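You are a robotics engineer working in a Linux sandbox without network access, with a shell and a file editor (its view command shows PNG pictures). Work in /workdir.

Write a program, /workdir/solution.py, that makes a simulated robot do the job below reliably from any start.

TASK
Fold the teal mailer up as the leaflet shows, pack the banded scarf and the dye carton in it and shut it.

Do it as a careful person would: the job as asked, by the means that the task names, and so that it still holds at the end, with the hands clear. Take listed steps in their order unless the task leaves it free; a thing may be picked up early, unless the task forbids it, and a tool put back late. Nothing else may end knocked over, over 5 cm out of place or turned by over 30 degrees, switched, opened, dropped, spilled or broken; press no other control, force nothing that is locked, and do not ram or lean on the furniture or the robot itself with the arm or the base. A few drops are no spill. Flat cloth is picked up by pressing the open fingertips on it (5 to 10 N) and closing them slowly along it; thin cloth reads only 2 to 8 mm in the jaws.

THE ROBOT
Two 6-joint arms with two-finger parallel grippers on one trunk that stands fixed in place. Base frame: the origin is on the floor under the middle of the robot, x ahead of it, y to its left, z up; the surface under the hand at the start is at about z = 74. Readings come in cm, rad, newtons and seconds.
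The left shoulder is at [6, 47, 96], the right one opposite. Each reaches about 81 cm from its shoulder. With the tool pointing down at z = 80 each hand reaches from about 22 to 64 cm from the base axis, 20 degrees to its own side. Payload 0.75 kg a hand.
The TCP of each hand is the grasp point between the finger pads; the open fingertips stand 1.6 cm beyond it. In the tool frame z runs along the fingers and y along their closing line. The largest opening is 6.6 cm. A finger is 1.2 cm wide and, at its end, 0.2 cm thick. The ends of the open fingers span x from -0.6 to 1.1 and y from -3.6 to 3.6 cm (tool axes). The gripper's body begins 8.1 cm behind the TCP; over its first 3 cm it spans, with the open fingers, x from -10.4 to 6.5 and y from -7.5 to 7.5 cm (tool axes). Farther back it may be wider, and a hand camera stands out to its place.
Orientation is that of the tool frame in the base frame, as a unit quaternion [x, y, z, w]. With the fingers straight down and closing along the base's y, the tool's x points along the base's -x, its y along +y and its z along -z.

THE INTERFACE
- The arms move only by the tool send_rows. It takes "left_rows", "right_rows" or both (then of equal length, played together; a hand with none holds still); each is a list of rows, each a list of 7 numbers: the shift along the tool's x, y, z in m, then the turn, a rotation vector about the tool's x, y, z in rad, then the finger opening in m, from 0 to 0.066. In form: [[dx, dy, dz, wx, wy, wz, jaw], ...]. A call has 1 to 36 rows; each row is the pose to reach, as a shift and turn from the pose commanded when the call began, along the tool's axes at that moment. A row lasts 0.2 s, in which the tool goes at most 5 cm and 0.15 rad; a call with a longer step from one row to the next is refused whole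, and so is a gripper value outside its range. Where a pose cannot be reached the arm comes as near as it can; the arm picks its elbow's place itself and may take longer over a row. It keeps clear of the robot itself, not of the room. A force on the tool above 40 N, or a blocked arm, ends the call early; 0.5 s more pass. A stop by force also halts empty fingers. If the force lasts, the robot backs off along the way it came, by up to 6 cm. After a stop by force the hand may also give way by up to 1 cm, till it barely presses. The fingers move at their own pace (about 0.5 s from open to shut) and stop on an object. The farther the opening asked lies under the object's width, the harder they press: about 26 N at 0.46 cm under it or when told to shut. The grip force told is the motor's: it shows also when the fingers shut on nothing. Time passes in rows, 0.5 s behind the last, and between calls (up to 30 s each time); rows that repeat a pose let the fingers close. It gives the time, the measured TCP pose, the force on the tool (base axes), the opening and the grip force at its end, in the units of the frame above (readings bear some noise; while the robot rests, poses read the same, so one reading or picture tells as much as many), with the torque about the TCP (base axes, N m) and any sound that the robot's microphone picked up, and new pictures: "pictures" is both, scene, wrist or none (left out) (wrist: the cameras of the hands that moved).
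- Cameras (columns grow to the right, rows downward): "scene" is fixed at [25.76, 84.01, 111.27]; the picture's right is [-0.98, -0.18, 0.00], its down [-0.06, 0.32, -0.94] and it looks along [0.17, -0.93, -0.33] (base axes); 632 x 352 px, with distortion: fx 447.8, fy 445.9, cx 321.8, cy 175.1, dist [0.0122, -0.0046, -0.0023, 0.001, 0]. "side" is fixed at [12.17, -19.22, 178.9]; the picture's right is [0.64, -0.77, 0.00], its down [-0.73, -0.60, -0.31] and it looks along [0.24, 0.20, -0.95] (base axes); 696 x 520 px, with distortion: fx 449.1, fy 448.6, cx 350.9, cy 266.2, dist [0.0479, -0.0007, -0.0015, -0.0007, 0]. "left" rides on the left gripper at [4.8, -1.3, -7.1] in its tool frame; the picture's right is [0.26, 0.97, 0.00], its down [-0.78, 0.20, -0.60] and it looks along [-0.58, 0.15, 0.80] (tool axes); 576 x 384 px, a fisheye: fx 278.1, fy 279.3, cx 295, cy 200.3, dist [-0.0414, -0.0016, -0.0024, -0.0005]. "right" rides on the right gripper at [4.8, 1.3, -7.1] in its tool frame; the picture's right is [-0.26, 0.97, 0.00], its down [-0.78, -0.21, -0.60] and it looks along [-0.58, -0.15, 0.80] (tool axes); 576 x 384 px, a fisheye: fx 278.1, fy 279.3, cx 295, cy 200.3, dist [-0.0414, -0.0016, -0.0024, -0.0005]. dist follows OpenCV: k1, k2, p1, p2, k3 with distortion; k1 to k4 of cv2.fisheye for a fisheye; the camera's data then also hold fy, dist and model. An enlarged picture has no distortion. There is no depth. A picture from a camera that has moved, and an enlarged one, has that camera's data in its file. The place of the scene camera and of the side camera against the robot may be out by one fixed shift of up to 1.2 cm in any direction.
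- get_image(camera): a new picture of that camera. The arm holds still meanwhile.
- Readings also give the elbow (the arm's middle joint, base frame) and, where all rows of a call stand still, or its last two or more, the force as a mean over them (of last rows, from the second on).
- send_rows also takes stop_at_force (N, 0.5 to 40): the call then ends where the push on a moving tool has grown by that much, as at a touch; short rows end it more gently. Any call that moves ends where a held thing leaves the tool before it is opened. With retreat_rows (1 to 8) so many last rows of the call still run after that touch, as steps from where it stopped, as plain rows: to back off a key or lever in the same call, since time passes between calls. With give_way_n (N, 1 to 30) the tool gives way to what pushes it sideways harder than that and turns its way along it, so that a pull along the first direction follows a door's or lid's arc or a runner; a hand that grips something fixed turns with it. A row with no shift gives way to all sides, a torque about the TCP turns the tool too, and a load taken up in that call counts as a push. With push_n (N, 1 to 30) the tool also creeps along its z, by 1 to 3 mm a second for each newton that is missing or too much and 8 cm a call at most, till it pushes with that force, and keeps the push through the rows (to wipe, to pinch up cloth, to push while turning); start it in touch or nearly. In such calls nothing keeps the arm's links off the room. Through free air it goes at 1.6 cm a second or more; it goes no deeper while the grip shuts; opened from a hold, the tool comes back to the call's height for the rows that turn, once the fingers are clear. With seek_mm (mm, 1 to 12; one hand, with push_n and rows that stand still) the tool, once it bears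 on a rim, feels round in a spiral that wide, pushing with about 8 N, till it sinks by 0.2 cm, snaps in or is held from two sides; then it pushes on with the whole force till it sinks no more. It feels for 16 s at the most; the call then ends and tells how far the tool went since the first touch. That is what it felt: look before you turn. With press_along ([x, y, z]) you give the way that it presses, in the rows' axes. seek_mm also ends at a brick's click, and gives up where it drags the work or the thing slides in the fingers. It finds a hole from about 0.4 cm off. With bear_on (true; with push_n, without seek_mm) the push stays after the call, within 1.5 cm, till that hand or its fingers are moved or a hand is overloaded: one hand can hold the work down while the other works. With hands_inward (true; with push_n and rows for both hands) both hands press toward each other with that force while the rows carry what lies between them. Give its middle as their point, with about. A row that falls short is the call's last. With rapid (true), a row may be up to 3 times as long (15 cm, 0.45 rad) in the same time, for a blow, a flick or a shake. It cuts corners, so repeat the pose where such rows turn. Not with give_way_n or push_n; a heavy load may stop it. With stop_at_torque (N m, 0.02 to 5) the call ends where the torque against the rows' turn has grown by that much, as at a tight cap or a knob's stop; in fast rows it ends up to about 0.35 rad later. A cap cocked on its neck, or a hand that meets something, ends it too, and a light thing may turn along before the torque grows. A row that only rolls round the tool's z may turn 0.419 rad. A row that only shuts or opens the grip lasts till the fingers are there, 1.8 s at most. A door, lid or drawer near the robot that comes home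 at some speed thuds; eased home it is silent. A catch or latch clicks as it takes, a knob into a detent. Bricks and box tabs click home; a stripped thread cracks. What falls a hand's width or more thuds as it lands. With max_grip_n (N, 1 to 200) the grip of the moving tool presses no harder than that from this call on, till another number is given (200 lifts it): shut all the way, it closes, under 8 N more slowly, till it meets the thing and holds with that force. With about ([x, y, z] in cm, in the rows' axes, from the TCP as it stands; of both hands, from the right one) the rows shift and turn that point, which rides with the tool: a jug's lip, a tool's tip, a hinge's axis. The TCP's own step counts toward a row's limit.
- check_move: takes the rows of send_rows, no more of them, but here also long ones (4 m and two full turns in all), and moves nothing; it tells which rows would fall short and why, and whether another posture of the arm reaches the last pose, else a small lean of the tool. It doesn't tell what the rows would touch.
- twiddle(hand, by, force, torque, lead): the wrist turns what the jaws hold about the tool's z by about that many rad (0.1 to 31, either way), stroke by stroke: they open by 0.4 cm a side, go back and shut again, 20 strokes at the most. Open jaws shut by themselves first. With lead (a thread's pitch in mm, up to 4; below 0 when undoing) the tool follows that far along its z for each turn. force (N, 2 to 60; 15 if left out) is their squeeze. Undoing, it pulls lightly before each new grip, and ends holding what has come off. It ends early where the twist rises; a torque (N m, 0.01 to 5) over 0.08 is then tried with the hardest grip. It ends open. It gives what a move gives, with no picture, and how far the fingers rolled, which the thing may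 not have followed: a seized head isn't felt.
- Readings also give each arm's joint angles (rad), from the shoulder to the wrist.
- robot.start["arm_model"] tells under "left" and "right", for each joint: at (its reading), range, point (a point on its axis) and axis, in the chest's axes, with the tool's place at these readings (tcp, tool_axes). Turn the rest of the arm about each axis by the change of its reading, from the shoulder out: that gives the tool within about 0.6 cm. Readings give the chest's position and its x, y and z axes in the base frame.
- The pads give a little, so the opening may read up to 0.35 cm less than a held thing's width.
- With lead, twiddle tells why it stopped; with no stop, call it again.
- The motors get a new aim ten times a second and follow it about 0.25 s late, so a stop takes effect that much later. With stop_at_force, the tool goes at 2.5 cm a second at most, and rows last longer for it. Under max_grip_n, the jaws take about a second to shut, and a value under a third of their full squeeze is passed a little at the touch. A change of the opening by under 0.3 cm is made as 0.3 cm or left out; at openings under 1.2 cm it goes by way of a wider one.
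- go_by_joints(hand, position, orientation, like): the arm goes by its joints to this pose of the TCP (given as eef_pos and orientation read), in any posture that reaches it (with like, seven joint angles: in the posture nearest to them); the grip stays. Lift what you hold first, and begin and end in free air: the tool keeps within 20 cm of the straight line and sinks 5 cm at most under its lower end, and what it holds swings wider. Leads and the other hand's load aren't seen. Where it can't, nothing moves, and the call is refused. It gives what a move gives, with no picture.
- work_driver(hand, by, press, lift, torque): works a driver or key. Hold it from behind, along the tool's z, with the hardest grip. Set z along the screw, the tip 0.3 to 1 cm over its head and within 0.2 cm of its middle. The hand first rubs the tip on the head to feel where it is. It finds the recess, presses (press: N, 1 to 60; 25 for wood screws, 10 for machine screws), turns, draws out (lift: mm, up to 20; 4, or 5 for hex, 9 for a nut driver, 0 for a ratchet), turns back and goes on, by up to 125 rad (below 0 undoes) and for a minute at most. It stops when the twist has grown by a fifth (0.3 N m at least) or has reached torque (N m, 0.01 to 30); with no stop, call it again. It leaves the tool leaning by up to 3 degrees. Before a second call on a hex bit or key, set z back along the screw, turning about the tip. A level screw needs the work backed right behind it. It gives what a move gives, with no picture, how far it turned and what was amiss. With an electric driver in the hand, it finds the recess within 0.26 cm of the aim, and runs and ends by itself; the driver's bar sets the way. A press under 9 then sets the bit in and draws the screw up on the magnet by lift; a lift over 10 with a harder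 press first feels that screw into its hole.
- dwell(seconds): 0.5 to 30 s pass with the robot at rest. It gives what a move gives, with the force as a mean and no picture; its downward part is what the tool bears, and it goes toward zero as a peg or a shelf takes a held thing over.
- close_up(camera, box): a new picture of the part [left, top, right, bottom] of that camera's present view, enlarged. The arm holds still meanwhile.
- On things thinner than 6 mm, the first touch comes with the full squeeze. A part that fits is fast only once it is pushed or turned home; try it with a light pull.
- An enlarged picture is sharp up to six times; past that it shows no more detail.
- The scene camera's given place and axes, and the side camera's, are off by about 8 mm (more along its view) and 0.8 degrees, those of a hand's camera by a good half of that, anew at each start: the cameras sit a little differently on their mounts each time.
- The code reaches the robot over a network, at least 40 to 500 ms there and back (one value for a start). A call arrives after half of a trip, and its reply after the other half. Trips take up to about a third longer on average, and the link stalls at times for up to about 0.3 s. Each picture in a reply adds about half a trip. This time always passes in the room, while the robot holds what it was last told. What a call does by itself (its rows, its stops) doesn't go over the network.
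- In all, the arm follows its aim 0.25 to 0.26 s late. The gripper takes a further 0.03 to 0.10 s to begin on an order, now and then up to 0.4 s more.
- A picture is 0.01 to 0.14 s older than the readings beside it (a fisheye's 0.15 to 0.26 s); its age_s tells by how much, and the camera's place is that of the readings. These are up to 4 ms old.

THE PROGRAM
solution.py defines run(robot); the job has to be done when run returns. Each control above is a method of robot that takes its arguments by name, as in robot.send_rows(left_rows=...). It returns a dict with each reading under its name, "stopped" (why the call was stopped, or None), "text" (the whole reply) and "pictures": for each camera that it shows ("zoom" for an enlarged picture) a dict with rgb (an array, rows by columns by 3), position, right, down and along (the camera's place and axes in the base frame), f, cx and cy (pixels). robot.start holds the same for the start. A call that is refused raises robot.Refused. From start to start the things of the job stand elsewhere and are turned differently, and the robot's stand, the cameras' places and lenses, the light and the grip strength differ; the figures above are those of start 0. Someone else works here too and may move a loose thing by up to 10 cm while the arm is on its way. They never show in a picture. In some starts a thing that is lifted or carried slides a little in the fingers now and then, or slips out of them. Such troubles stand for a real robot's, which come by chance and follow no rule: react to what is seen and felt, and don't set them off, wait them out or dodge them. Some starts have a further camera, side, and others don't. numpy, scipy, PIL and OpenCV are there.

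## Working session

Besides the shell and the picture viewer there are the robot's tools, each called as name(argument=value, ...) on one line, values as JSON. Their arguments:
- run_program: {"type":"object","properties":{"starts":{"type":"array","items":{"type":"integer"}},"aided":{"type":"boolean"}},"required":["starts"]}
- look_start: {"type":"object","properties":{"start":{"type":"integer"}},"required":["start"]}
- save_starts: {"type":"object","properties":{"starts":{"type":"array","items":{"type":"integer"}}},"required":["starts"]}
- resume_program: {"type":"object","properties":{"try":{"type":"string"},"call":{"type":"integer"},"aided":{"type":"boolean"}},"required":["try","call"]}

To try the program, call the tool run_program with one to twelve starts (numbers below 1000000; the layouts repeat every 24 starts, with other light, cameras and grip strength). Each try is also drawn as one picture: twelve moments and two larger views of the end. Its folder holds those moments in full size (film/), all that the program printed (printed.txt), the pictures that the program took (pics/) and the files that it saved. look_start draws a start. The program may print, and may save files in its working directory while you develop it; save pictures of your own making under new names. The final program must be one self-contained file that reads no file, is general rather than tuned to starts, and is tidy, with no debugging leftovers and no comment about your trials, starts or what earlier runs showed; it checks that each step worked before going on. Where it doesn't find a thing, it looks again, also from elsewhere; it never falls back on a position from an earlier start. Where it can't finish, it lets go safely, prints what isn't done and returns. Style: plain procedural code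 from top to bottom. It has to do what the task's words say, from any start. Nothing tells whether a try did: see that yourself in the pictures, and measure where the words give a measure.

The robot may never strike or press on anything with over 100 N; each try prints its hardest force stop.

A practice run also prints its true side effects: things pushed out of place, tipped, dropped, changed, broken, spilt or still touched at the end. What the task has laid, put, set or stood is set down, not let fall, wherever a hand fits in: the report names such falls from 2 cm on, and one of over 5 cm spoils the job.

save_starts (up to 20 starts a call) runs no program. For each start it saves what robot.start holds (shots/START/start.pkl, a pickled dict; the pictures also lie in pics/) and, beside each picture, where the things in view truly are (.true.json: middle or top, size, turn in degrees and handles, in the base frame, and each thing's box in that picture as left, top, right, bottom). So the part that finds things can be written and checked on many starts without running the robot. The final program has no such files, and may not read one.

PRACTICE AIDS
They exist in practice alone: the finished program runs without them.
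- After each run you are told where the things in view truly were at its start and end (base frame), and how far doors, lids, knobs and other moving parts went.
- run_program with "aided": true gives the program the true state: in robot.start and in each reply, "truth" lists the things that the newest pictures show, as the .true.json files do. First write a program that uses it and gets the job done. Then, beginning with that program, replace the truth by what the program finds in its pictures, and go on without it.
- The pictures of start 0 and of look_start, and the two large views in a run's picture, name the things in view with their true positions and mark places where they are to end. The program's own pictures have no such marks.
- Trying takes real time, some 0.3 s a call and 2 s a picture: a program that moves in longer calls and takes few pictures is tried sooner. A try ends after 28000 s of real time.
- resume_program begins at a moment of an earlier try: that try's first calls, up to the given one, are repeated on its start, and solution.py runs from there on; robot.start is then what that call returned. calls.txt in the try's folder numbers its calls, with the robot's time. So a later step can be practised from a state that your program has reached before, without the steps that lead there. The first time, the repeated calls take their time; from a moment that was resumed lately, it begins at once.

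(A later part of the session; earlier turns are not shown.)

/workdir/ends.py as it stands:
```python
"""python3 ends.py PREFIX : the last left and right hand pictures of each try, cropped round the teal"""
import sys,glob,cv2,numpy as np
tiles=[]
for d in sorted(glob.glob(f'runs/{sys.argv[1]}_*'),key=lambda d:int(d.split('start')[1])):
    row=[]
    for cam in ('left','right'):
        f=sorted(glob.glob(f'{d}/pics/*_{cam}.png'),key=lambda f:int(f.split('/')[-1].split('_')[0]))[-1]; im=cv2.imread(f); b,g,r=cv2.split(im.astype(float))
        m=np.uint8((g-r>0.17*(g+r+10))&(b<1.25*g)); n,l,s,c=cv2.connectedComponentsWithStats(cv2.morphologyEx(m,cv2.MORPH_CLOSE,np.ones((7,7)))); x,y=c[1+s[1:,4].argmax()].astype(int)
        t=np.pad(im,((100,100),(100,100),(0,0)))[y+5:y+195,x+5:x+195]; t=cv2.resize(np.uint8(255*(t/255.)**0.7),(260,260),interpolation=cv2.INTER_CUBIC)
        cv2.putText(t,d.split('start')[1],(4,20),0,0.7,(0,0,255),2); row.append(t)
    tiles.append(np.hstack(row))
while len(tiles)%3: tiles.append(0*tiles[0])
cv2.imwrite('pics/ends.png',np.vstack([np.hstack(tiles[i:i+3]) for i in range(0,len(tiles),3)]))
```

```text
truly, parts that move: teal mailer right inner wall turns from 90 (shut) to 0 (open) degrees: 0 at the start, 0 to 106.5 on the way, 85.2 at the end; teal mailer right wall top turns from 90 (shut) to 0 (open) degrees: 0 at the start, -0.7 to 98.3 on the way, 94.1 at the end; teal mailer back wall turns from 90 (shut) to 0 (open) degrees: -0 at the start, -0 to 147 on the way, 90.9 at the end; teal mailer left outer wall turns from 90 (shut) to 0 (open) degrees: -0 at the start, -0.3 to 90.7 on the way, 89.6 at the end; teal mailer left back ear turns from 90 (shut) to 0 (open) degrees: 0 at the start, -62 to 167.7 on the way, 89.5 at the end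; teal mailer right outer wall turns from 90 (shut) to 0 (open) degrees: -0 at the start, -0.1 to 90.6 on the way, 89.6 at the end; teal mailer front wall turns from 90 (shut) to 0 (open) degrees: 0 at the start, 0 to 145.1 on the way, 89.5 at the end; teal mailer left wall top turns from 90 (shut) to 0 (open) degrees: 0 at the start, -0.8 to 99.4 on the way, 93.7 at the end
The mailer is folded, packed and shut.
clock 1527.5

start 99: the program ran to its end; ended at 1495 s after 524 calls; force stops 0; side effects: none; picture: runs/086_start99/film.png
truly, at the start (base frame, cm): teal mailer middle [36.9, 15.1, 74.1], turned -122.0 degrees; banded scarf middle [54.1, -26.7, 75.8], turned 180.0 degrees; teal mailer inside top [37.2, 14.8, 74.3], turned -122.0 degrees; dye carton middle [54.9, -16.8, 75.8], turned 171.0 degrees; teal mailer right outer wall middle [30.3, 4.4, 74.1], turned to -0.0 degrees (shut 90.0, open 0.0); teal mailer front wall middle [29.5, 19.7, 74.1], turned to 0.0 degrees (shut 90.0, open 0.0); teal mailer right front ear middle [23.5, 9.9, 74.1], turned to -0.0 degrees (shut 90.0, open 0.0); teal mailer right wall top middle [28.4, 1.5, 74.1], turned to 0.0 degrees (shut 90.0, open 0.0); teal mailer back wall middle [44.4, 10.4, 74.1], turned to -0.0 degrees (shut 90.0, open 0.0); teal mailer right back ear middle [38.2, 0.7, 74.1], turned to 0.0 degrees (shut 90.0, open 0.0); teal mailer right inner wall middle [26.6, -1.4, 74.1], turned to 0.0 degrees (shut 90.0, open 0.0); teal mailer left outer wall middle [43.5, 25.7, 74.1], turned to -0.0 degrees (shut 90.0, open 0.0); teal mailer left front ear middle [35.6, 29.4, 74.1], turned to -0.0 degrees (shut 90.0, open 0.0); teal mailer left back ear middle [50.3, 20.2, 74.1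], turned to 0.0 degrees (shut 90.0, open 0.0); teal mailer lid middle [51.7, 5.8, 74.1], turned to -0.0 degrees (shut 90.0, open 0.0); teal mailer right lid wing middle [46.2, -3.1, 74.1], turned to 0.0 degrees (shut 90.0, open 0.0)
truly, at the end (base frame, cm): teal mailer middle [34.6, 6.3, 74.1], turned -80.0 degrees; banded scarf middle [34.3, 6.2, 75.2], turned -80.0 degrees; dye carton middle [34.0, 6.0, 77.1], turned -81.0 degrees; teal mailer left wall top middle [33.0, 15.1, 80.4], turned to 93.9 degrees (shut 90.0, open 0.0); teal mailer right wall top middle [36.2, -2.6, 80.4], turned to 93.1 degrees (shut 90.0, open 0.0); teal mailer left lid wing middle [33.3, 14.4, 77.9], turned to 89.0 degrees (shut 90.0, open 0.0); teal mailer left outer wall middle [32.9, 15.5, 77.3], turned to 89.6 degrees (shut 90.0, open 0.0); teal mailer left back ear middle [36.1, 15.7, 77.1], turned to 89.7 degrees (shut 90.0, open 0.0); teal mailer left inner wall middle [33.1, 14.8, 77.3], turned to 85.5 degrees (shut 90.0, open 0.0); teal mailer left front ear middle [29.9, 14.6, 77.2], turned to 89.7 degrees (shut 90.0, open 0.0); teal mailer right outer wall middle [36.2, -3.0, 77.3], turned to 89.6 degrees (shut 90.0, open 0.0); teal mailer right lid wing middle [36.2, -1.7, 77.9], turned to 91.2 degrees (shut 90.0, open 0.0); teal mailer right front ear middle [33.1, -3.2, 77.2], turned to 89.9 degrees (shut 90.0, open 0.0); teal mailer right inner wall middle [36.1, -2.3, 77.3], turned to 86.2 degrees (shut 90.0, open 0.0); teal mailer right back ear middle [39.2, -2.1, 77.1], turned to 90.0 degrees (shut 90.0, open 0.0); teal mailer lid middle [34.7, 6.3, 80.2], turned to 91.5 degrees (shut 90.0, open 0.0)
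truly, parts that move: teal mailer right outer wall turns from 90 (shut) to 0 (open) degrees: -0 at the start, -0.1 to 91.1 on the way, 89.6 at the end; teal mailer front wall turns from 90 (shut) to 0 (open) degrees: 0 at the start, 0 to 147.4 on the way, 89.4 at the end; teal mailer right front ear turns from 90 (shut) to 0 (open) degrees: -0 at the start, -25.7 to 164.1 on the way, 89.9 at the end; teal mailer right wall top turns from 90 (shut) to 0 (open) degrees: 0 at the start, -0.7 to 94.4 on the way, 93.1 at the end; teal mailer back wall turns from 90 (shut) to 0 (open) degrees: -0 at the start, -0 to 140.8 on the way, 90.6 at the end; teal mailer right back ear turns from 90 (shut) to 0 (open) degrees: 0 at the start, -21.7 to 169.9 on the way, 90 at the end; teal mailer right inner wall turns from 90 (shut) to 0 (open) degrees: 0 at the start, 0 to 110.4 on the way, 86.2 at the end; teal mailer left outer wall turns from 90 (shut) to 0 (open) degrees: -0 at the start, -0.1 to 90.8 on the way, 89.6 at the end
The mailer is folded, packed and shut.
clock 1494.6
```

```bash
cd /workdir; ls src; cat src/[a-w]_*.py > solution.py; python3 -m py_compile solution.py && echo ok; wc solution.py; python3 ends.py 086; grep -c BLOCKED runs/086_*/log.txt
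```

```text
a_head.py
b_arm.py
c_model.py
d_cal.py
e_track.py
f_fold.py
g_stage.py
h_find.py
i_pack.py
w_run.py
x_dev.py
ok
 1677 11102 82699 solution.py
runs/086_start100/log.txt:0
runs/086_start107/log.txt:0
runs/086_start84/log.txt:0
runs/086_start85/log.txt:0
runs/086_start86/log.txt:1
runs/086_start87/log.txt:0
runs/086_start88/log.txt:0
runs/086_start89/log.txt:0
runs/086_start90/log.txt:0
runs/086_start91/log.txt:0
runs/086_start92/log.txt:0
runs/086_start99/log.txt:1
```

View /workdir/pics/ends.png

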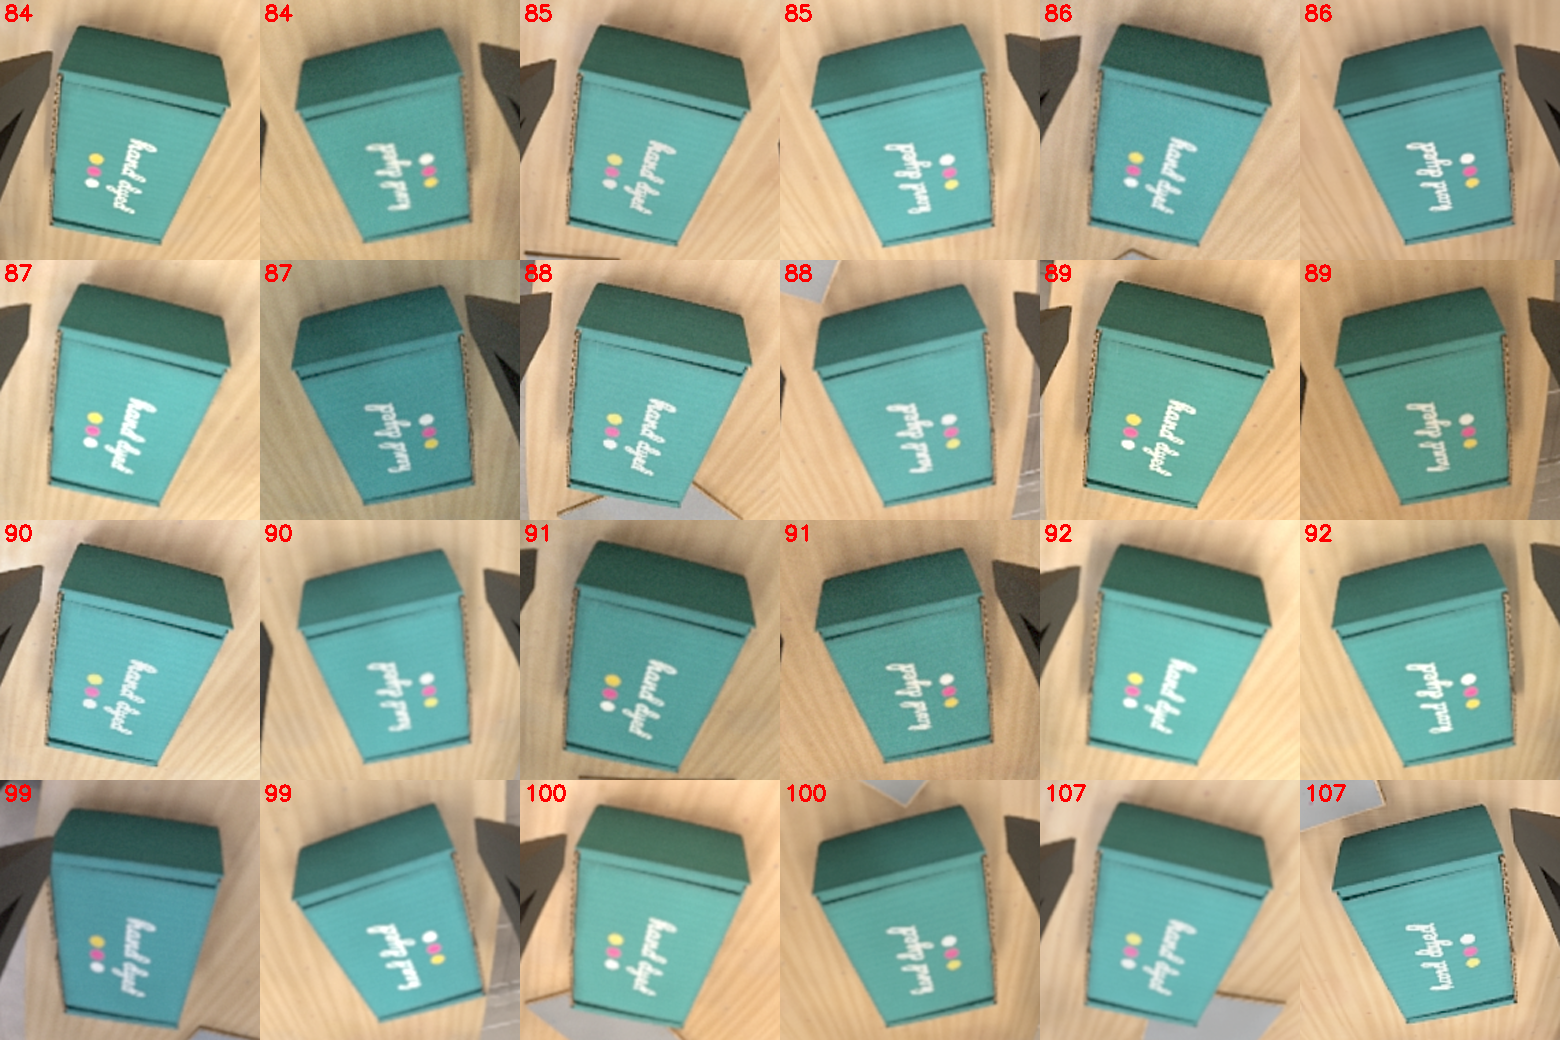

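```bash
cd /workdir; sed -n 1,520p solution.py
```

```text
"""Folds a roll-end tuck-top mailer, packs a scarf and a dye carton in it and shuts it. Lengths are in cm."""
import re
from collections import namedtuple
from contextlib import suppress
from types import SimpleNamespace

import cv2
import numpy as np
from scipy.ndimage import map_coordinates
from scipy.optimize import least_squares, lsq_linear, minimize
from scipy.spatial.transform import Rotation

HANDS = ("left", "right")
SIDE = {"left": -1, "right": 1}
OTHER = {"left": "right", "right": "left"}
TABLE = 74.0
UP = np.array([0.0, 0.0, 1.0])
OPEN = 6.6
SETTING = 10.0      # seconds for which a fold is held, so that the crease sets
UPRIGHT = 87.0      # degrees from which a wall counts as upright

# What the program knows: the arms, the mailer's pose (x, y, yaw) and crease angles, and the free room on the table.
W = SimpleNamespace(robot=None, reply=None, arm={}, pose=None, angle={}, busy=[], clicks=0, room=None, source=None)


# ---------------------------------------------------------------- geometry

def unit(v):
    v = np.asarray(v, float)
    return v / np.linalg.norm(v)


def turn(v):
    """Rotation matrix of a rotation vector."""
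    a = np.sqrt(v[0] * v[0] + v[1] * v[1] + v[2] * v[2])
    if a < 1e-12:
        return np.eye(3)
    k = np.array([[0, -v[2], v[1]], [v[2], 0, -v[0]], [-v[1], v[0], 0]]) / a
    return np.eye(3) + np.sin(a) * k + (1 - np.cos(a)) * k @ k


def turn_of(matrix):
    return Rotation.from_matrix(matrix).as_rotvec()


def about(axis, degrees):
    return turn(unit(axis) * np.radians(degrees))


def project(cam, points):
    d = (np.asarray(points) - cam["position"]) @ cam["R"]
    x, y, z = d[..., 0], d[..., 1], d[..., 2]
    k = cam.get("dist", np.zeros(5))
    if cam.get("model") == "fisheye":
        r = np.hypot(x, y) + 1e-9
        t = np.arctan2(r, z)
        t2 = np.minimum(t, 1.6) ** 2
        s = t * (1 + t2 * (k[0] + t2 * (k[1] + t2 * (k[2] + t2 * k[3])))) / r
        u, v = x * s, y * s
    else:
        z = np.maximum(z, 1e-3)
        x, y = x / z, y / z
        r2 = np.minimum(x * x + y * y, 2)
        s = 1 + r2 * (k[0] + r2 * (k[1] + r2 * k[4]))
        u = x * s + 2 * k[2] * x * y + k[3] * (r2 + 2 * x * x)
        v = y * s + k[2] * (r2 + 2 * y * y) + 2 * k[3] * x * y
    return np.stack([cam["cx"] + cam["f"] * u, cam["cy"] + cam.get("fy", cam["f"]) * v], -1)


def camera_of(picture):
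    u, _, vt = np.linalg.svd(np.array([picture["right"], picture["down"], picture["along"]], float).T)
    return dict(picture, R=u @ vt, position=np.array(picture["position"], float))


def nudged(cam, d):
    return dict(cam, position=cam["position"] + d[:3], R=turn(d[3:]) @ cam["R"])


def sample(image, uv):
    return map_coordinates(image, [uv[..., 1], uv[..., 0]], order=1, mode="nearest")


# ---------------------------------------------------------------- the arms

JOINTS = [0, 1, 3, 4, 5, 6]
STIFFNESS = np.array([120.0, 115.0, 170.0, 30.0, 60.0, 8.0])
LIMITS = np.radians([[-170, -100, 16, -150, 12, -171], [170, 67, 172, 150, 122, 130]])
LEAD = np.array([[-3, -45, -12, -1, -4, -4], [3, -5, 3, 5, 4, 4]]) / 1000

Pose = namedtuple("Pose", "p rot jaw force finger", defaults=(np.zeros(3), 0))


class Stuck(Exception):
    """The job cannot go on."""


class Blocked(Exception):
    """A move was cut short."""


def make_arm(start, hand):
    model = start["arm_model"][hand]
    chest = np.array(start["chest position"], float).round(1)
    axes = np.array(model["axis"])[JOINTS]
    pose = np.array(start[hand + "_eef_pos"]), Rotation.from_quat(start[hand + "_orientation"]).as_matrix()
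    return SimpleNamespace(
        q0=np.array(model["at"])[JOINTS], point=np.array(model["point"])[JOINTS] + chest,
        axis=axes / np.linalg.norm(axes, axis=1)[:, None],
        tcp=np.array(model["tcp"]) + chest, tool=Rotation.from_matrix(np.array(model["tool_axes"]).T).as_matrix(),
        q=np.array(start[hand + "_joint angles"])[JOINTS], offset=np.zeros(6), lead=LEAD.copy(), way=np.full(6, 0.5),
        force=np.zeros(3), lost=True, jaw=OPEN, mount=(None, None, -1), goal=pose, command=pose)


def forward(arm, q):
    """TCP position, tool axes, Jacobian and joint places at the joint angles q."""
    rot, shift, axes, points = np.eye(3), np.zeros(3), [], []
    for i in range(6):
        axes.append(rot @ arm.axis[i])
        points.append(rot @ arm.point[i] + shift)
        step = turn(arm.axis[i] * (q[i] - arm.q0[i]))
        shift = shift + rot @ (arm.point[i] - step @ arm.point[i])
        rot = rot @ step
    p, axes, points = rot @ arm.tcp + shift, np.array(axes), np.array(points)
    return p, rot @ arm.tool, np.vstack([np.cross(axes, p - points).T, axes.T]), points


def fingertip(jaw, finger):
    """A fingertip in the tool frame. Finger 0 is the middle of both."""
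    return np.array([0.38, finger * (jaw / 2 + 0.1), 1.6])


def inverse(arm, p, rot, q, tip=np.zeros(3)):
    """Joint angles that put the tip in its place; at a joint's limit the tool's turn gives way. Also both misses."""
    q, weight = np.clip(q, *LIMITS), np.array([3.0, 3.0, 1.0])[:, None] * rot.T
    for k in range(80):
        p1, r1, jac, _ = forward(arm, q)
        miss = np.r_[p - p1 + (rot - r1) @ tip, weight @ turn_of(rot @ r1.T)]
        jac = np.vstack([jac[:3] + np.cross(jac[3:].T, r1 @ tip).T, weight @ jac[3:]])
        damping = 0.1 + 0.15 * max(0, k - 10)
        d = np.linalg.solve(jac.T @ jac + damping ** 2 * np.eye(6), jac.T @ miss)
        if (q + d < LIMITS[0]).any() or (q + d > LIMITS[1]).any():
            d = lsq_linear(np.vstack([jac, damping * np.eye(6)]), np.r_[miss, np.zeros(6)], tuple(LIMITS - q), "bvls").x
        if np.abs(d).max() < 5e-5:
            break
        q = q + d * min(1, 0.25 / np.abs(d).max())
    return q, np.linalg.norm(miss[:3]), np.degrees(np.linalg.norm(turn_of(rot @ r1.T)))


def tool_pose(hand):
    arm = W.arm[hand]
    return forward(arm, arm.q + arm.offset)[:2]


def take_readings(reply):
    W.reply = reply
    W.clicks += sum(line.count("click") for line in reply["text"].split("\n") if line.startswith("heard"))
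    for hand, arm in W.arm.items():
        arm.q = np.array(reply[hand + "_joint angles"])[JOINTS]


def densify(arm, path, speed, spin):
    """Poses one row apart, from the arm's last goal through the path. The working fingertip goes straight."""
    rows, last = [], Pose(*arm.goal, arm.jaw, arm.force)
    for pose in path:
        start, end = (k.p + k.rot @ fingertip(k.jaw, pose.finger) for k in (last, pose))
        w, extra = turn_of(pose.rot @ last.rot.T), pose.force - last.force
        n = int(np.ceil(max(1, np.linalg.norm([pose.p - last.p, end - start, extra / 4], axis=1).max() / speed,
                            np.linalg.norm(w) / spin)))
        for t in np.arange(1, n + 1) / n:
            rot, jaw = turn(w * t) @ last.rot, last.jaw + (pose.jaw - last.jaw) * t
            rows.append(Pose(start + (end - start) * t - rot @ fingertip(jaw, pose.finger), rot, jaw,
                             last.force + extra * t, pose.finger))
        last = pose
    return rows


def joint_loads(jac):
    """How hard the arm's weight bears on each joint, against a middling reach."""
    return np.array([1, (25 + abs(jac[2, 1])) / 75, (15 + abs(jac[2, 2])) / 45, 1, 1, 1])


def motor_aim(arm, q, way, force):
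    """The pose to command so that the soft joints, which trail by sag and friction, stand at q and exert the force."""
    jac = forward(arm, q)[2]
    lead = (arm.lead[0] * (1 - way) + arm.lead[1] * way) * joint_loads(jac)
    return forward(arm, q - arm.offset + lead + jac[:3].T @ force / 100 / STIFFNESS)[:2]


def motor_rows(arm, rows):
    """For each pose: what to command, the jaw, and the goal, force, joints and joint ways that this stands for."""
    last, way, out = inverse(arm, *arm.goal, arm.q + arm.offset)[0], arm.way, []
    for p, rot, jaw, force, finger in rows:
        q, miss, twist = inverse(arm, p, rot, last, fingertip(jaw, finger))
        if miss > 0.3 or twist > 45:
            raise Stuck("a pose is out of the arm's reach")
        last, way = q, np.clip(way + (q - last) / 0.004, 0, 1)
        out.append((motor_aim(arm, q, way, force), jaw, forward(arm, q)[:2], force, q, way))
    return out


def next_call(plans, first, count):
    """The rows of one call, from step first of the plans on, and the step that each row belongs to."""
    call, steps = {hand + "_rows": [] for hand in plans}, []
    origin = {hand: W.arm[hand].command for hand in plans}
    for k in range(first, count):
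        moves = {}
        for hand, rows in plans.items():
            (p0, r0), step = W.arm[hand].command, rows[min(k, len(rows) - 1)]
            moves[hand] = p0, r0, step[0][0] - p0, turn_of(step[0][1] @ r0.T), step
        parts = int(max(max(np.linalg.norm(d) / 4.9, np.linalg.norm(w) / 0.147) for _, _, d, w, _ in moves.values())) + 1
        if len(steps) + parts > 36:
            break
        steps += [k] * parts
        for hand, (p0, r0, d, w, step) in moves.items():
            arm, (p, rot) = W.arm[hand], origin[hand]
            arm.command, arm.jaw, arm.goal, arm.force, _, arm.way = step
            call[hand + "_rows"] += [[*(rot.T @ (p0 + d * t - p) / 100).tolist(), *turn_of(rot.T @ turn(w * t) @ r0).tolist(),
                                      float(np.clip(arm.jaw / 100, 0, 0.066))] for t in np.arange(1, parts + 1) / parts]
    return call, steps


def play(paths, speed=3.0, spin=0.11, hold=0, free=False, carrying=False, **options):
    """Moves the hands along paths of true poses. In free air the miss at the end refines the motor model."""
    plans = {hand: motor_rows(W.arm[hand], densify(W.arm[hand], path, speed, spin)) for hand, path in paths.items()}
    count, first, W.busy = max(len(rows) for rows in plans.values()) + hold, 0, list(paths)
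    while first < count:
        call, steps = next_call(plans, first, count)
        take_readings(W.robot.send_rows(**call, **options))
        first, stop = steps[-1] + 1, W.reply["stopped"]
        if not stop:
            continue
        for arm in W.arm.values():
            arm.command, arm.lost = motor_aim(arm, arm.q + arm.offset, np.full(6, 0.5), np.zeros(3)), True
        if carrying and "right hand" in stop or "left the tool" not in stop:
            for hand, arm in W.arm.items():
                arm.goal, arm.force, arm.way = tool_pose(hand), np.zeros(3), np.full(6, 0.5)
            raise Blocked(stop)
        first = steps[min(int(re.search(r"row (\d+)", stop)[1]), len(steps)) - 1]
        for hand, arm in W.arm.items():
            plans.setdefault(hand, motor_rows(arm, [Pose(*arm.goal, arm.jaw, arm.force)]))
    for hand in paths if free else ():
        arm, rows = W.arm[hand], plans[hand]
        q = rows[-1][4]
        if np.linalg.norm(tool_pose(hand)[0] - arm.goal[0]) > 1.5:
            arm.lost = True
        if not arm.lost:
            miss = np.clip(q - arm.q - arm.offset, -0.015, 0.015) / joint_loads(forward(arm, q)[2])
            moved = np.abs(q - rows[max(0, len(rows) - 4)][4]) > 0.004
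            arm.lead = np.clip(arm.lead + 0.4 * miss * moved * [arm.way == 0, arm.way == 1], LEAD - 0.02, LEAD + 0.02)


def anchor(hand):
    """After a stop the robot's aim is only roughly known. This sets it outright; the hand must be in free air."""
    arm = W.arm[hand]
    take_readings(W.robot.go_by_joints(hand=hand, position=arm.command[0].tolist(), like=W.reply[hand + "_joint angles"],
                                       orientation=Rotation.from_matrix(arm.command[1]).as_quat().tolist()))
    arm.lost = False


def posture(arm, pose):
    """Joint angles for a pose, with the elbow up and the wrist bent downward, and the misses of place and turn."""
    found = []
    for twist, roll in ((0, 0), (0, -2), (1.2, -2), (-1.2, 1), (1.2, 1), (-1.2, -1)):
        found.append(inverse(arm, pose.p, pose.rot, [arm.q[0], 0.2, 1.6, twist, 1.0, roll], fingertip(pose.jaw, pose.finger)))
        if found[-1][1] < 0.05 and found[-1][2] < 0.5:
            break
    return found[np.argmin([30 * miss + twist + 2 * k for k, (_, miss, twist) in enumerate(found)])]


def flight(hand, *poses):
    """A path through the poses on which the fingertips go straight and the wrist's joints turn evenly."""
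    arm, path = W.arm[hand], []
    p0, jaw0 = arm.goal[0], arm.jaw
    q = q0 = inverse(arm, *arm.goal, arm.q + arm.offset)[0]
    for pose in poses:
        q1, miss, twist = posture(arm, pose)
        if miss > 0.3 or twist > 45:
            raise Stuck("a pose is out of the arm's reach")
        p1, r1 = forward(arm, q1)[:2]
        steps = int(np.abs(q1 - q0)[3:].max() / 0.3) + 1
        for t in np.arange(1, steps) / steps:
            q = np.r_[q[:3], (q0 + (q1 - q0) * t)[3:]]
            for _ in range(8):
                p, rot, jac, _ = forward(arm, q)
                q[:3] += np.linalg.solve(jac[:3, :3].T @ jac[:3, :3] + 30 * np.eye(3), jac[:3, :3].T @ (p0 + (p1 - p0) * t - p))
            path.append(Pose(*forward(arm, q)[:2], jaw0 + (pose.jaw - jaw0) * t))
        path.append(Pose(p1, r1, pose.jaw))
        p0, q0, q, jaw0 = p1, q1, q1, pose.jaw
    return path


def fly(**poses):
    """Moves hands through free air, each through its list of poses."""
    for hand in poses:
        if W.arm[hand].lost and tool_pose(hand)[0][2] > TABLE + 9:
            anchor(hand)
    play({hand: flight(hand, *stops) for hand, stops in poses.items()}, speed=4.0, spin=0.13, free=True)


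# ---------------------------------------------------------------- the mailer
# Its frame: origin in the middle of the bottom, x to the right side wall, y to the lid.

HALF = 0.15


def mirrored(half):
    return half + [(-x, y) for x, y in half[::-1]]


def make_panels():
    """name: (parent, point on the crease, direction of the crease, outline in the flat blank)"""
    ear = [(9.0, 5.97), (13.76, 5.97), (14.17, 6.4), (14.17, 10.09), (11.68, 11.49), (9.0, 11.66)]
    notch = [(0.0, -10.8), (0.55, -10.94), (0.95, -11.33), (1.1, -11.86)]
    corner = [(7.7, 26.28), (7.55, 27.05), (7.09, 27.78), (6.33, 28.29), (5.62, 28.44)]
    wing = [(8.22, 12.23), (9.02, 12.32), (9.9, 12.68), (10.76, 13.27), (11.76, 14.26), (12.65, 15.39),
            (13.52, 16.78), (13.52, 20.25), (8.22, 22.13)]
    panels = {
        "base": (None, None, None, mirrored([(9.33, -5.65), (9.33, 5.65)])),
        "front": ("base", (0, -5.65), (-1, 0), mirrored(notch + [(9.0, -11.86), (9.0, -5.65)])[:-1]),
        "back": ("base", (0, 5.65), (1, 0), mirrored([(9.0, 5.65), (9.0, 11.96)])),
        "lid": ("back", (0, 11.96), (1, 0), mirrored([(8.22, 11.96), (8.22, 22.86)])),
        "tuck": ("lid", (0, 22.86), (1, 0), mirrored([(7.7, 22.86)] + corner))}
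    for hand, s in SIDE.items():
        for name, parent, x, outline in (
                ("outer", "base", 9.33, [(9.33, -5.75), (15.63, -5.75), (15.63, 5.75), (9.33, 5.75)]),
                ("top", hand + " outer", 15.63, [(15.63, -5.33), (16.3, -5.32), (16.3, 5.32), (15.63, 5.33)]),
                ("inner", hand + " top", 16.3, [(16.3, -5.32), (22.3, -5.03), (22.3, 5.03), (16.3, 5.32)]),
                ("front ear", "front", 9.0, [(x, -y) for x, y in ear[::-1]]),
                ("back ear", "back", 9.0, ear),
                ("wing", "lid", 8.22, wing)):
            panels[hand + " " + name] = (parent, (s * x, 0), (0, -s), [(s * a, b) for a, b in outline][::s])
    return panels


PANELS = make_panels()
SLOTS = [[(x - 0.25, y - 1.2), (x - 0.25, y + 1.2), (x + 0.25, y + 1.2), (x + 0.25, y - 1.2)]
         for x in (-8.65, 8.65) for y in (-2.96, 2.96)]


def mailer_axes(pose=None):
    return about(UP, np.degrees((W.pose if pose is None else pose)[2]))


def in_world(points, pose=None):
    """Base-frame place of points given in the mailer's frame, with z from the table."""
    pose = W.pose if pose is None else pose
    return np.asarray(points, float) @ mailer_axes(pose).T + [pose[0], pose[1], TABLE]


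def in_mailer(points):
    return (np.asarray(points, float) - [W.pose[0], W.pose[1], TABLE]) @ mailer_axes()


def panel_frames(angle):
    """For each panel, the turn and shift that take it from the flat blank to its place at these crease angles."""
    frames = {}
    for name, (parent, point, direction, _) in PANELS.items():
        rot, shift = frames.get(parent, (np.eye(3), np.zeros(3)))
        if parent and angle.get(name, 0):
            step, pivot = about([*direction, 0], angle[name]), np.array([*point, HALF])
            rot, shift = rot @ step, shift + rot @ (pivot - step @ pivot)
        frames[name] = rot, shift
    return frames


def on_panel(name, point, angle):
    rot, shift = panel_frames(angle)[name]
    return rot @ point + shift


def flat_outline():
    """Points on the cut edges of the flat blank's upper face, and the outward normals there."""
    outlines = [np.array(p[3], np.float32) for p in PANELS.values()]
    points, normals = [], []
    for i, outline in enumerate(outlines + [np.array(s) for s in SLOTS]):
        for a, b in zip(outline, np.roll(outline, -1, 0)):
            length = np.linalg.norm(b - a)
            normal = np.array([b[1] - a[1], a[0] - b[0]]) / length
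            for s in np.arange(0.2, length - 0.19, 0.25) if length > 0.6 else []:
                q = a + (b - a) * s / length
                on_tab = abs(q[0]) > 22.2 and 1.6 < abs(q[1]) < 4.3
                beside = tuple(map(float, q + 0.08 * normal))
                joined = i < len(outlines) and any(cv2.pointPolygonTest(o, beside, False) >= 0 for o in outlines)
                if not on_tab and not joined:
                    points.append([*q, 2 * HALF])
                    normals.append([*normal, 0])
    return np.array(points), np.array(normals)


FLAT_POINTS, FLAT_NORMALS = flat_outline()


def surface_points(name, step=2.0):
    """A grid of points on a panel of the flat blank, clear of its edges."""
    outline = np.array(PANELS[name][3], np.float32)
    low, high = outline.min(0), outline.max(0)
    grid = [(x, y) for x in np.arange(low[0] + 1.2, high[0], step) for y in np.arange(low[1] + 1.2, high[1], step)]
    return np.array([(x, y, HALF) for x, y in grid if cv2.pointPolygonTest(outline, (float(x), float(y)), True) > 0.9]).reshape(-1, 3)


SURFACE = {name: surface_points(name) for name in PANELS}


def folded(points, angle):
    """Where the points of each panel lie in the mailer's frame at these crease angles."""
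    return np.vstack([points[name] @ rot.T + shift for name, (rot, shift) in panel_frames(angle).items()])


def pose_change(goal, start):
    """The shift and the shortest turn from one pose of the mailer to another."""
    d = np.asarray(goal, float) - start
    return np.array([d[0], d[1], (d[2] + np.pi) % (2 * np.pi) - np.pi])


# ---------------------------------------------------------------- seeing the fingers and the flat blank

def finger_corners(jaw, s):
    """Corners of the last 3.2 cm of a finger in the tool frame: four at its end, four behind."""
    y = jaw / 2
    return np.array([(0.87, y, 1.6), (0.87, y + 0.21, 1.6), (-0.11, y + 0.21, 1.6), (-0.11, y, 1.6),
                     (1.52, y + 0.31, -1.6), (1.52, y + 1.57, -1.6), (-1.25, y + 1.57, -1.6),
                     (-1.25, y + 0.31, -1.6)]) * [1, s, 1]


def finger_silhouette(jaw, eye):
    """Points on the fingers' outline as seen from eye, with the edge's direction and the way out of the finger."""
    faces = [(0, 1, 2, 3), (0, 1, 5, 4), (1, 2, 6, 5), (2, 3, 7, 6), (3, 0, 4, 7)]
    found = []
    for s in (1, -1):
        c = finger_corners(jaw, s)
        facing = []
        for f in faces:
            n = np.cross(c[f[2]] - c[f[0]], c[f[3]] - c[f[1]])
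            facing.append(n @ (c[f[0]] - c.mean(0)) * (n @ (eye - c[f[0]])) > 0)
        for i in range(5):
            for j in range(i):
                ends = c[sorted(set(faces[i]) & set(faces[j]))]
                if len(ends) == 2 and facing[i] != facing[j] and np.linalg.norm(ends[1] - ends[0]) > 0.5:
                    along = unit(ends[1] - ends[0])
                    found += [(p, along, unit(p - c.mean(0)))
                              for p in np.linspace(ends[0] + 0.15 * along, ends[1] - 0.15 * along, 12)]
    return [np.array(a) for a in zip(*found)]


def edge_normals(cam, points, along, outward):
    uv = project(cam, points)
    n = (project(cam, points + 0.02 * along) - uv)[:, ::-1] * [1, -1]
    n /= np.linalg.norm(n, axis=1)[:, None] + 1e-9
    return uv, n * np.sign(np.sum(n * (project(cam, points + 0.02 * outward) - uv), 1))[:, None]


def find_drop(image, uv, normal, reach, ratio):
    """Where, within reach pixels along each normal, the image falls most steeply to under ratio of its value."""
    steps = np.arange(-reach - 3, reach + 3.1, 0.5)
    profile = sample(image, uv[:, None] + steps[None, :, None] * normal[:, None])
    fall = profile[:, :-4] - profile[:, 4:]
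    score = fall[:, 4:-4] * (profile[:, 10:-2] < ratio * profile[:, :-12]) / (1 + (steps[6:-6] / reach) ** 2)
    k, i = score.argmax(1) + 4, np.arange(len(uv))
    a, b, c = fall[i, k - 1], fall[i, k], fall[i, k + 1]
    shift = steps[k + 2] + np.clip(0.25 * (a - c) / np.minimum(a - 2 * b + c, -1e-3), -0.5, 0.5)
    return uv + shift[:, None] * normal, score.max(1)


def align_camera(cam, points, seen, normal, weight, scale, stiffness, home=None):
    """Moves the camera so that the points fall on the edges seen. Gives it, the misses and the information matrix."""
    for _ in range(3):
        miss = np.sum((project(cam, points) - seen) * normal, 1)
        jac = np.array([np.sum((project(nudged(cam, d), points) - seen) * normal, 1) - miss
                        for d in np.eye(6) * 1e-4]).T / 1e-4
        w = weight / (1 + (miss / scale) ** 2)
        info = jac.T @ (jac * w[:, None])
        away = np.r_[cam["position"] - home["position"], turn_of(cam["R"] @ home["R"].T)] if home else np.zeros(6)
        cam = nudged(cam, -np.linalg.solve(info + np.diag(stiffness), jac.T @ (w * miss) + stiffness * away))
    return cam, miss, info


def fit_mount(hand):
    """Finds the hand camera's true place in the tool frame from the fingers in its picture; the best fit so far is kept."""
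    arm, home = W.arm[hand], camera_of(W.reply["pictures"][hand])
    rot = Rotation.from_quat(W.reply[hand + "_orientation"]).as_matrix()
    home.update(position=rot.T @ (home["position"] - W.reply[hand + "_eef_pos"]), R=rot.T @ home["R"])
    bright = cv2.GaussianBlur(home["rgb"][..., 1].astype(np.float32), (0, 0), 0.6)
    for guess in np.vstack([np.zeros(3), np.diag([0.8, 0.5, 0.8]), -np.diag([0.8, 0.5, 0.8])]):
        cam = dict(home, position=home["position"] + guess)
        for reach in (30, 25, 15, 8, 4, 3, 2):
            points, along, outward = finger_silhouette(W.reply[hand + "_grip_width"], cam["position"])
            uv, normal = edge_normals(cam, points, along, outward)
            seen, score = find_drop(bright, uv, -normal, reach, 0.65)
            cam, miss, _ = align_camera(cam, points, seen, normal, score > 12, reach / 4,
                                        np.array([0.25, 0.25, 0.25, 1e4, 1e4, 1e4]), home)
        agreeing = np.mean((score > 12) / (1 + miss ** 2))
        if agreeing > arm.mount[2]:
            arm.mount = cam["position"], cam["R"], agreeing


def hand_camera(hand, picture):
    p, rot = tool_pose(hand)
    place, axes, _ = W.arm[hand].mount
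    return dict(picture, position=p + rot @ place, R=rot @ axes)


def fit_flat(cam, pose, reaches=(30, 20, 12, 8, 5, 3, 3)):
    """The camera's true place against the flat blank, how many edge points agree, and the information matrix."""
    rgb = cv2.GaussianBlur(cam["rgb"].astype(np.float32), (0, 0), 0.7)
    teal, bright = np.clip(rgb[..., 1] - rgb[..., 0], 0, None), rgb.max(2)
    points, outward = in_world(FLAT_POINTS, pose), FLAT_NORMALS @ mailer_axes(pose).T
    for reach in reaches:
        uv, normal = edge_normals(cam, points, np.cross(UP, outward), outward)
        seen, score = find_drop(teal, uv, normal, reach, 0.45)
        good = ((score > 10) & (seen > 3).all(1) & (seen < np.array(teal.shape[::-1]) - 4).all(1)
                & (sample(bright, seen + 7 * normal) > 60))
        cam, miss, info = align_camera(cam, points, seen, normal, good, reach / 5, np.array([5, 5, 5, 500, 500, 500.0]))
    return cam, int((good & (np.abs(miss) < 1)).sum()), info


def pictures(*hands):
    play({hand: [Pose(*W.arm[hand].goal, W.arm[hand].jaw, W.arm[hand].force)] for hand in hands}, pictures="wrist")
    return [hand_camera(hand, W.reply["pictures"][hand]) for hand in hands]
```

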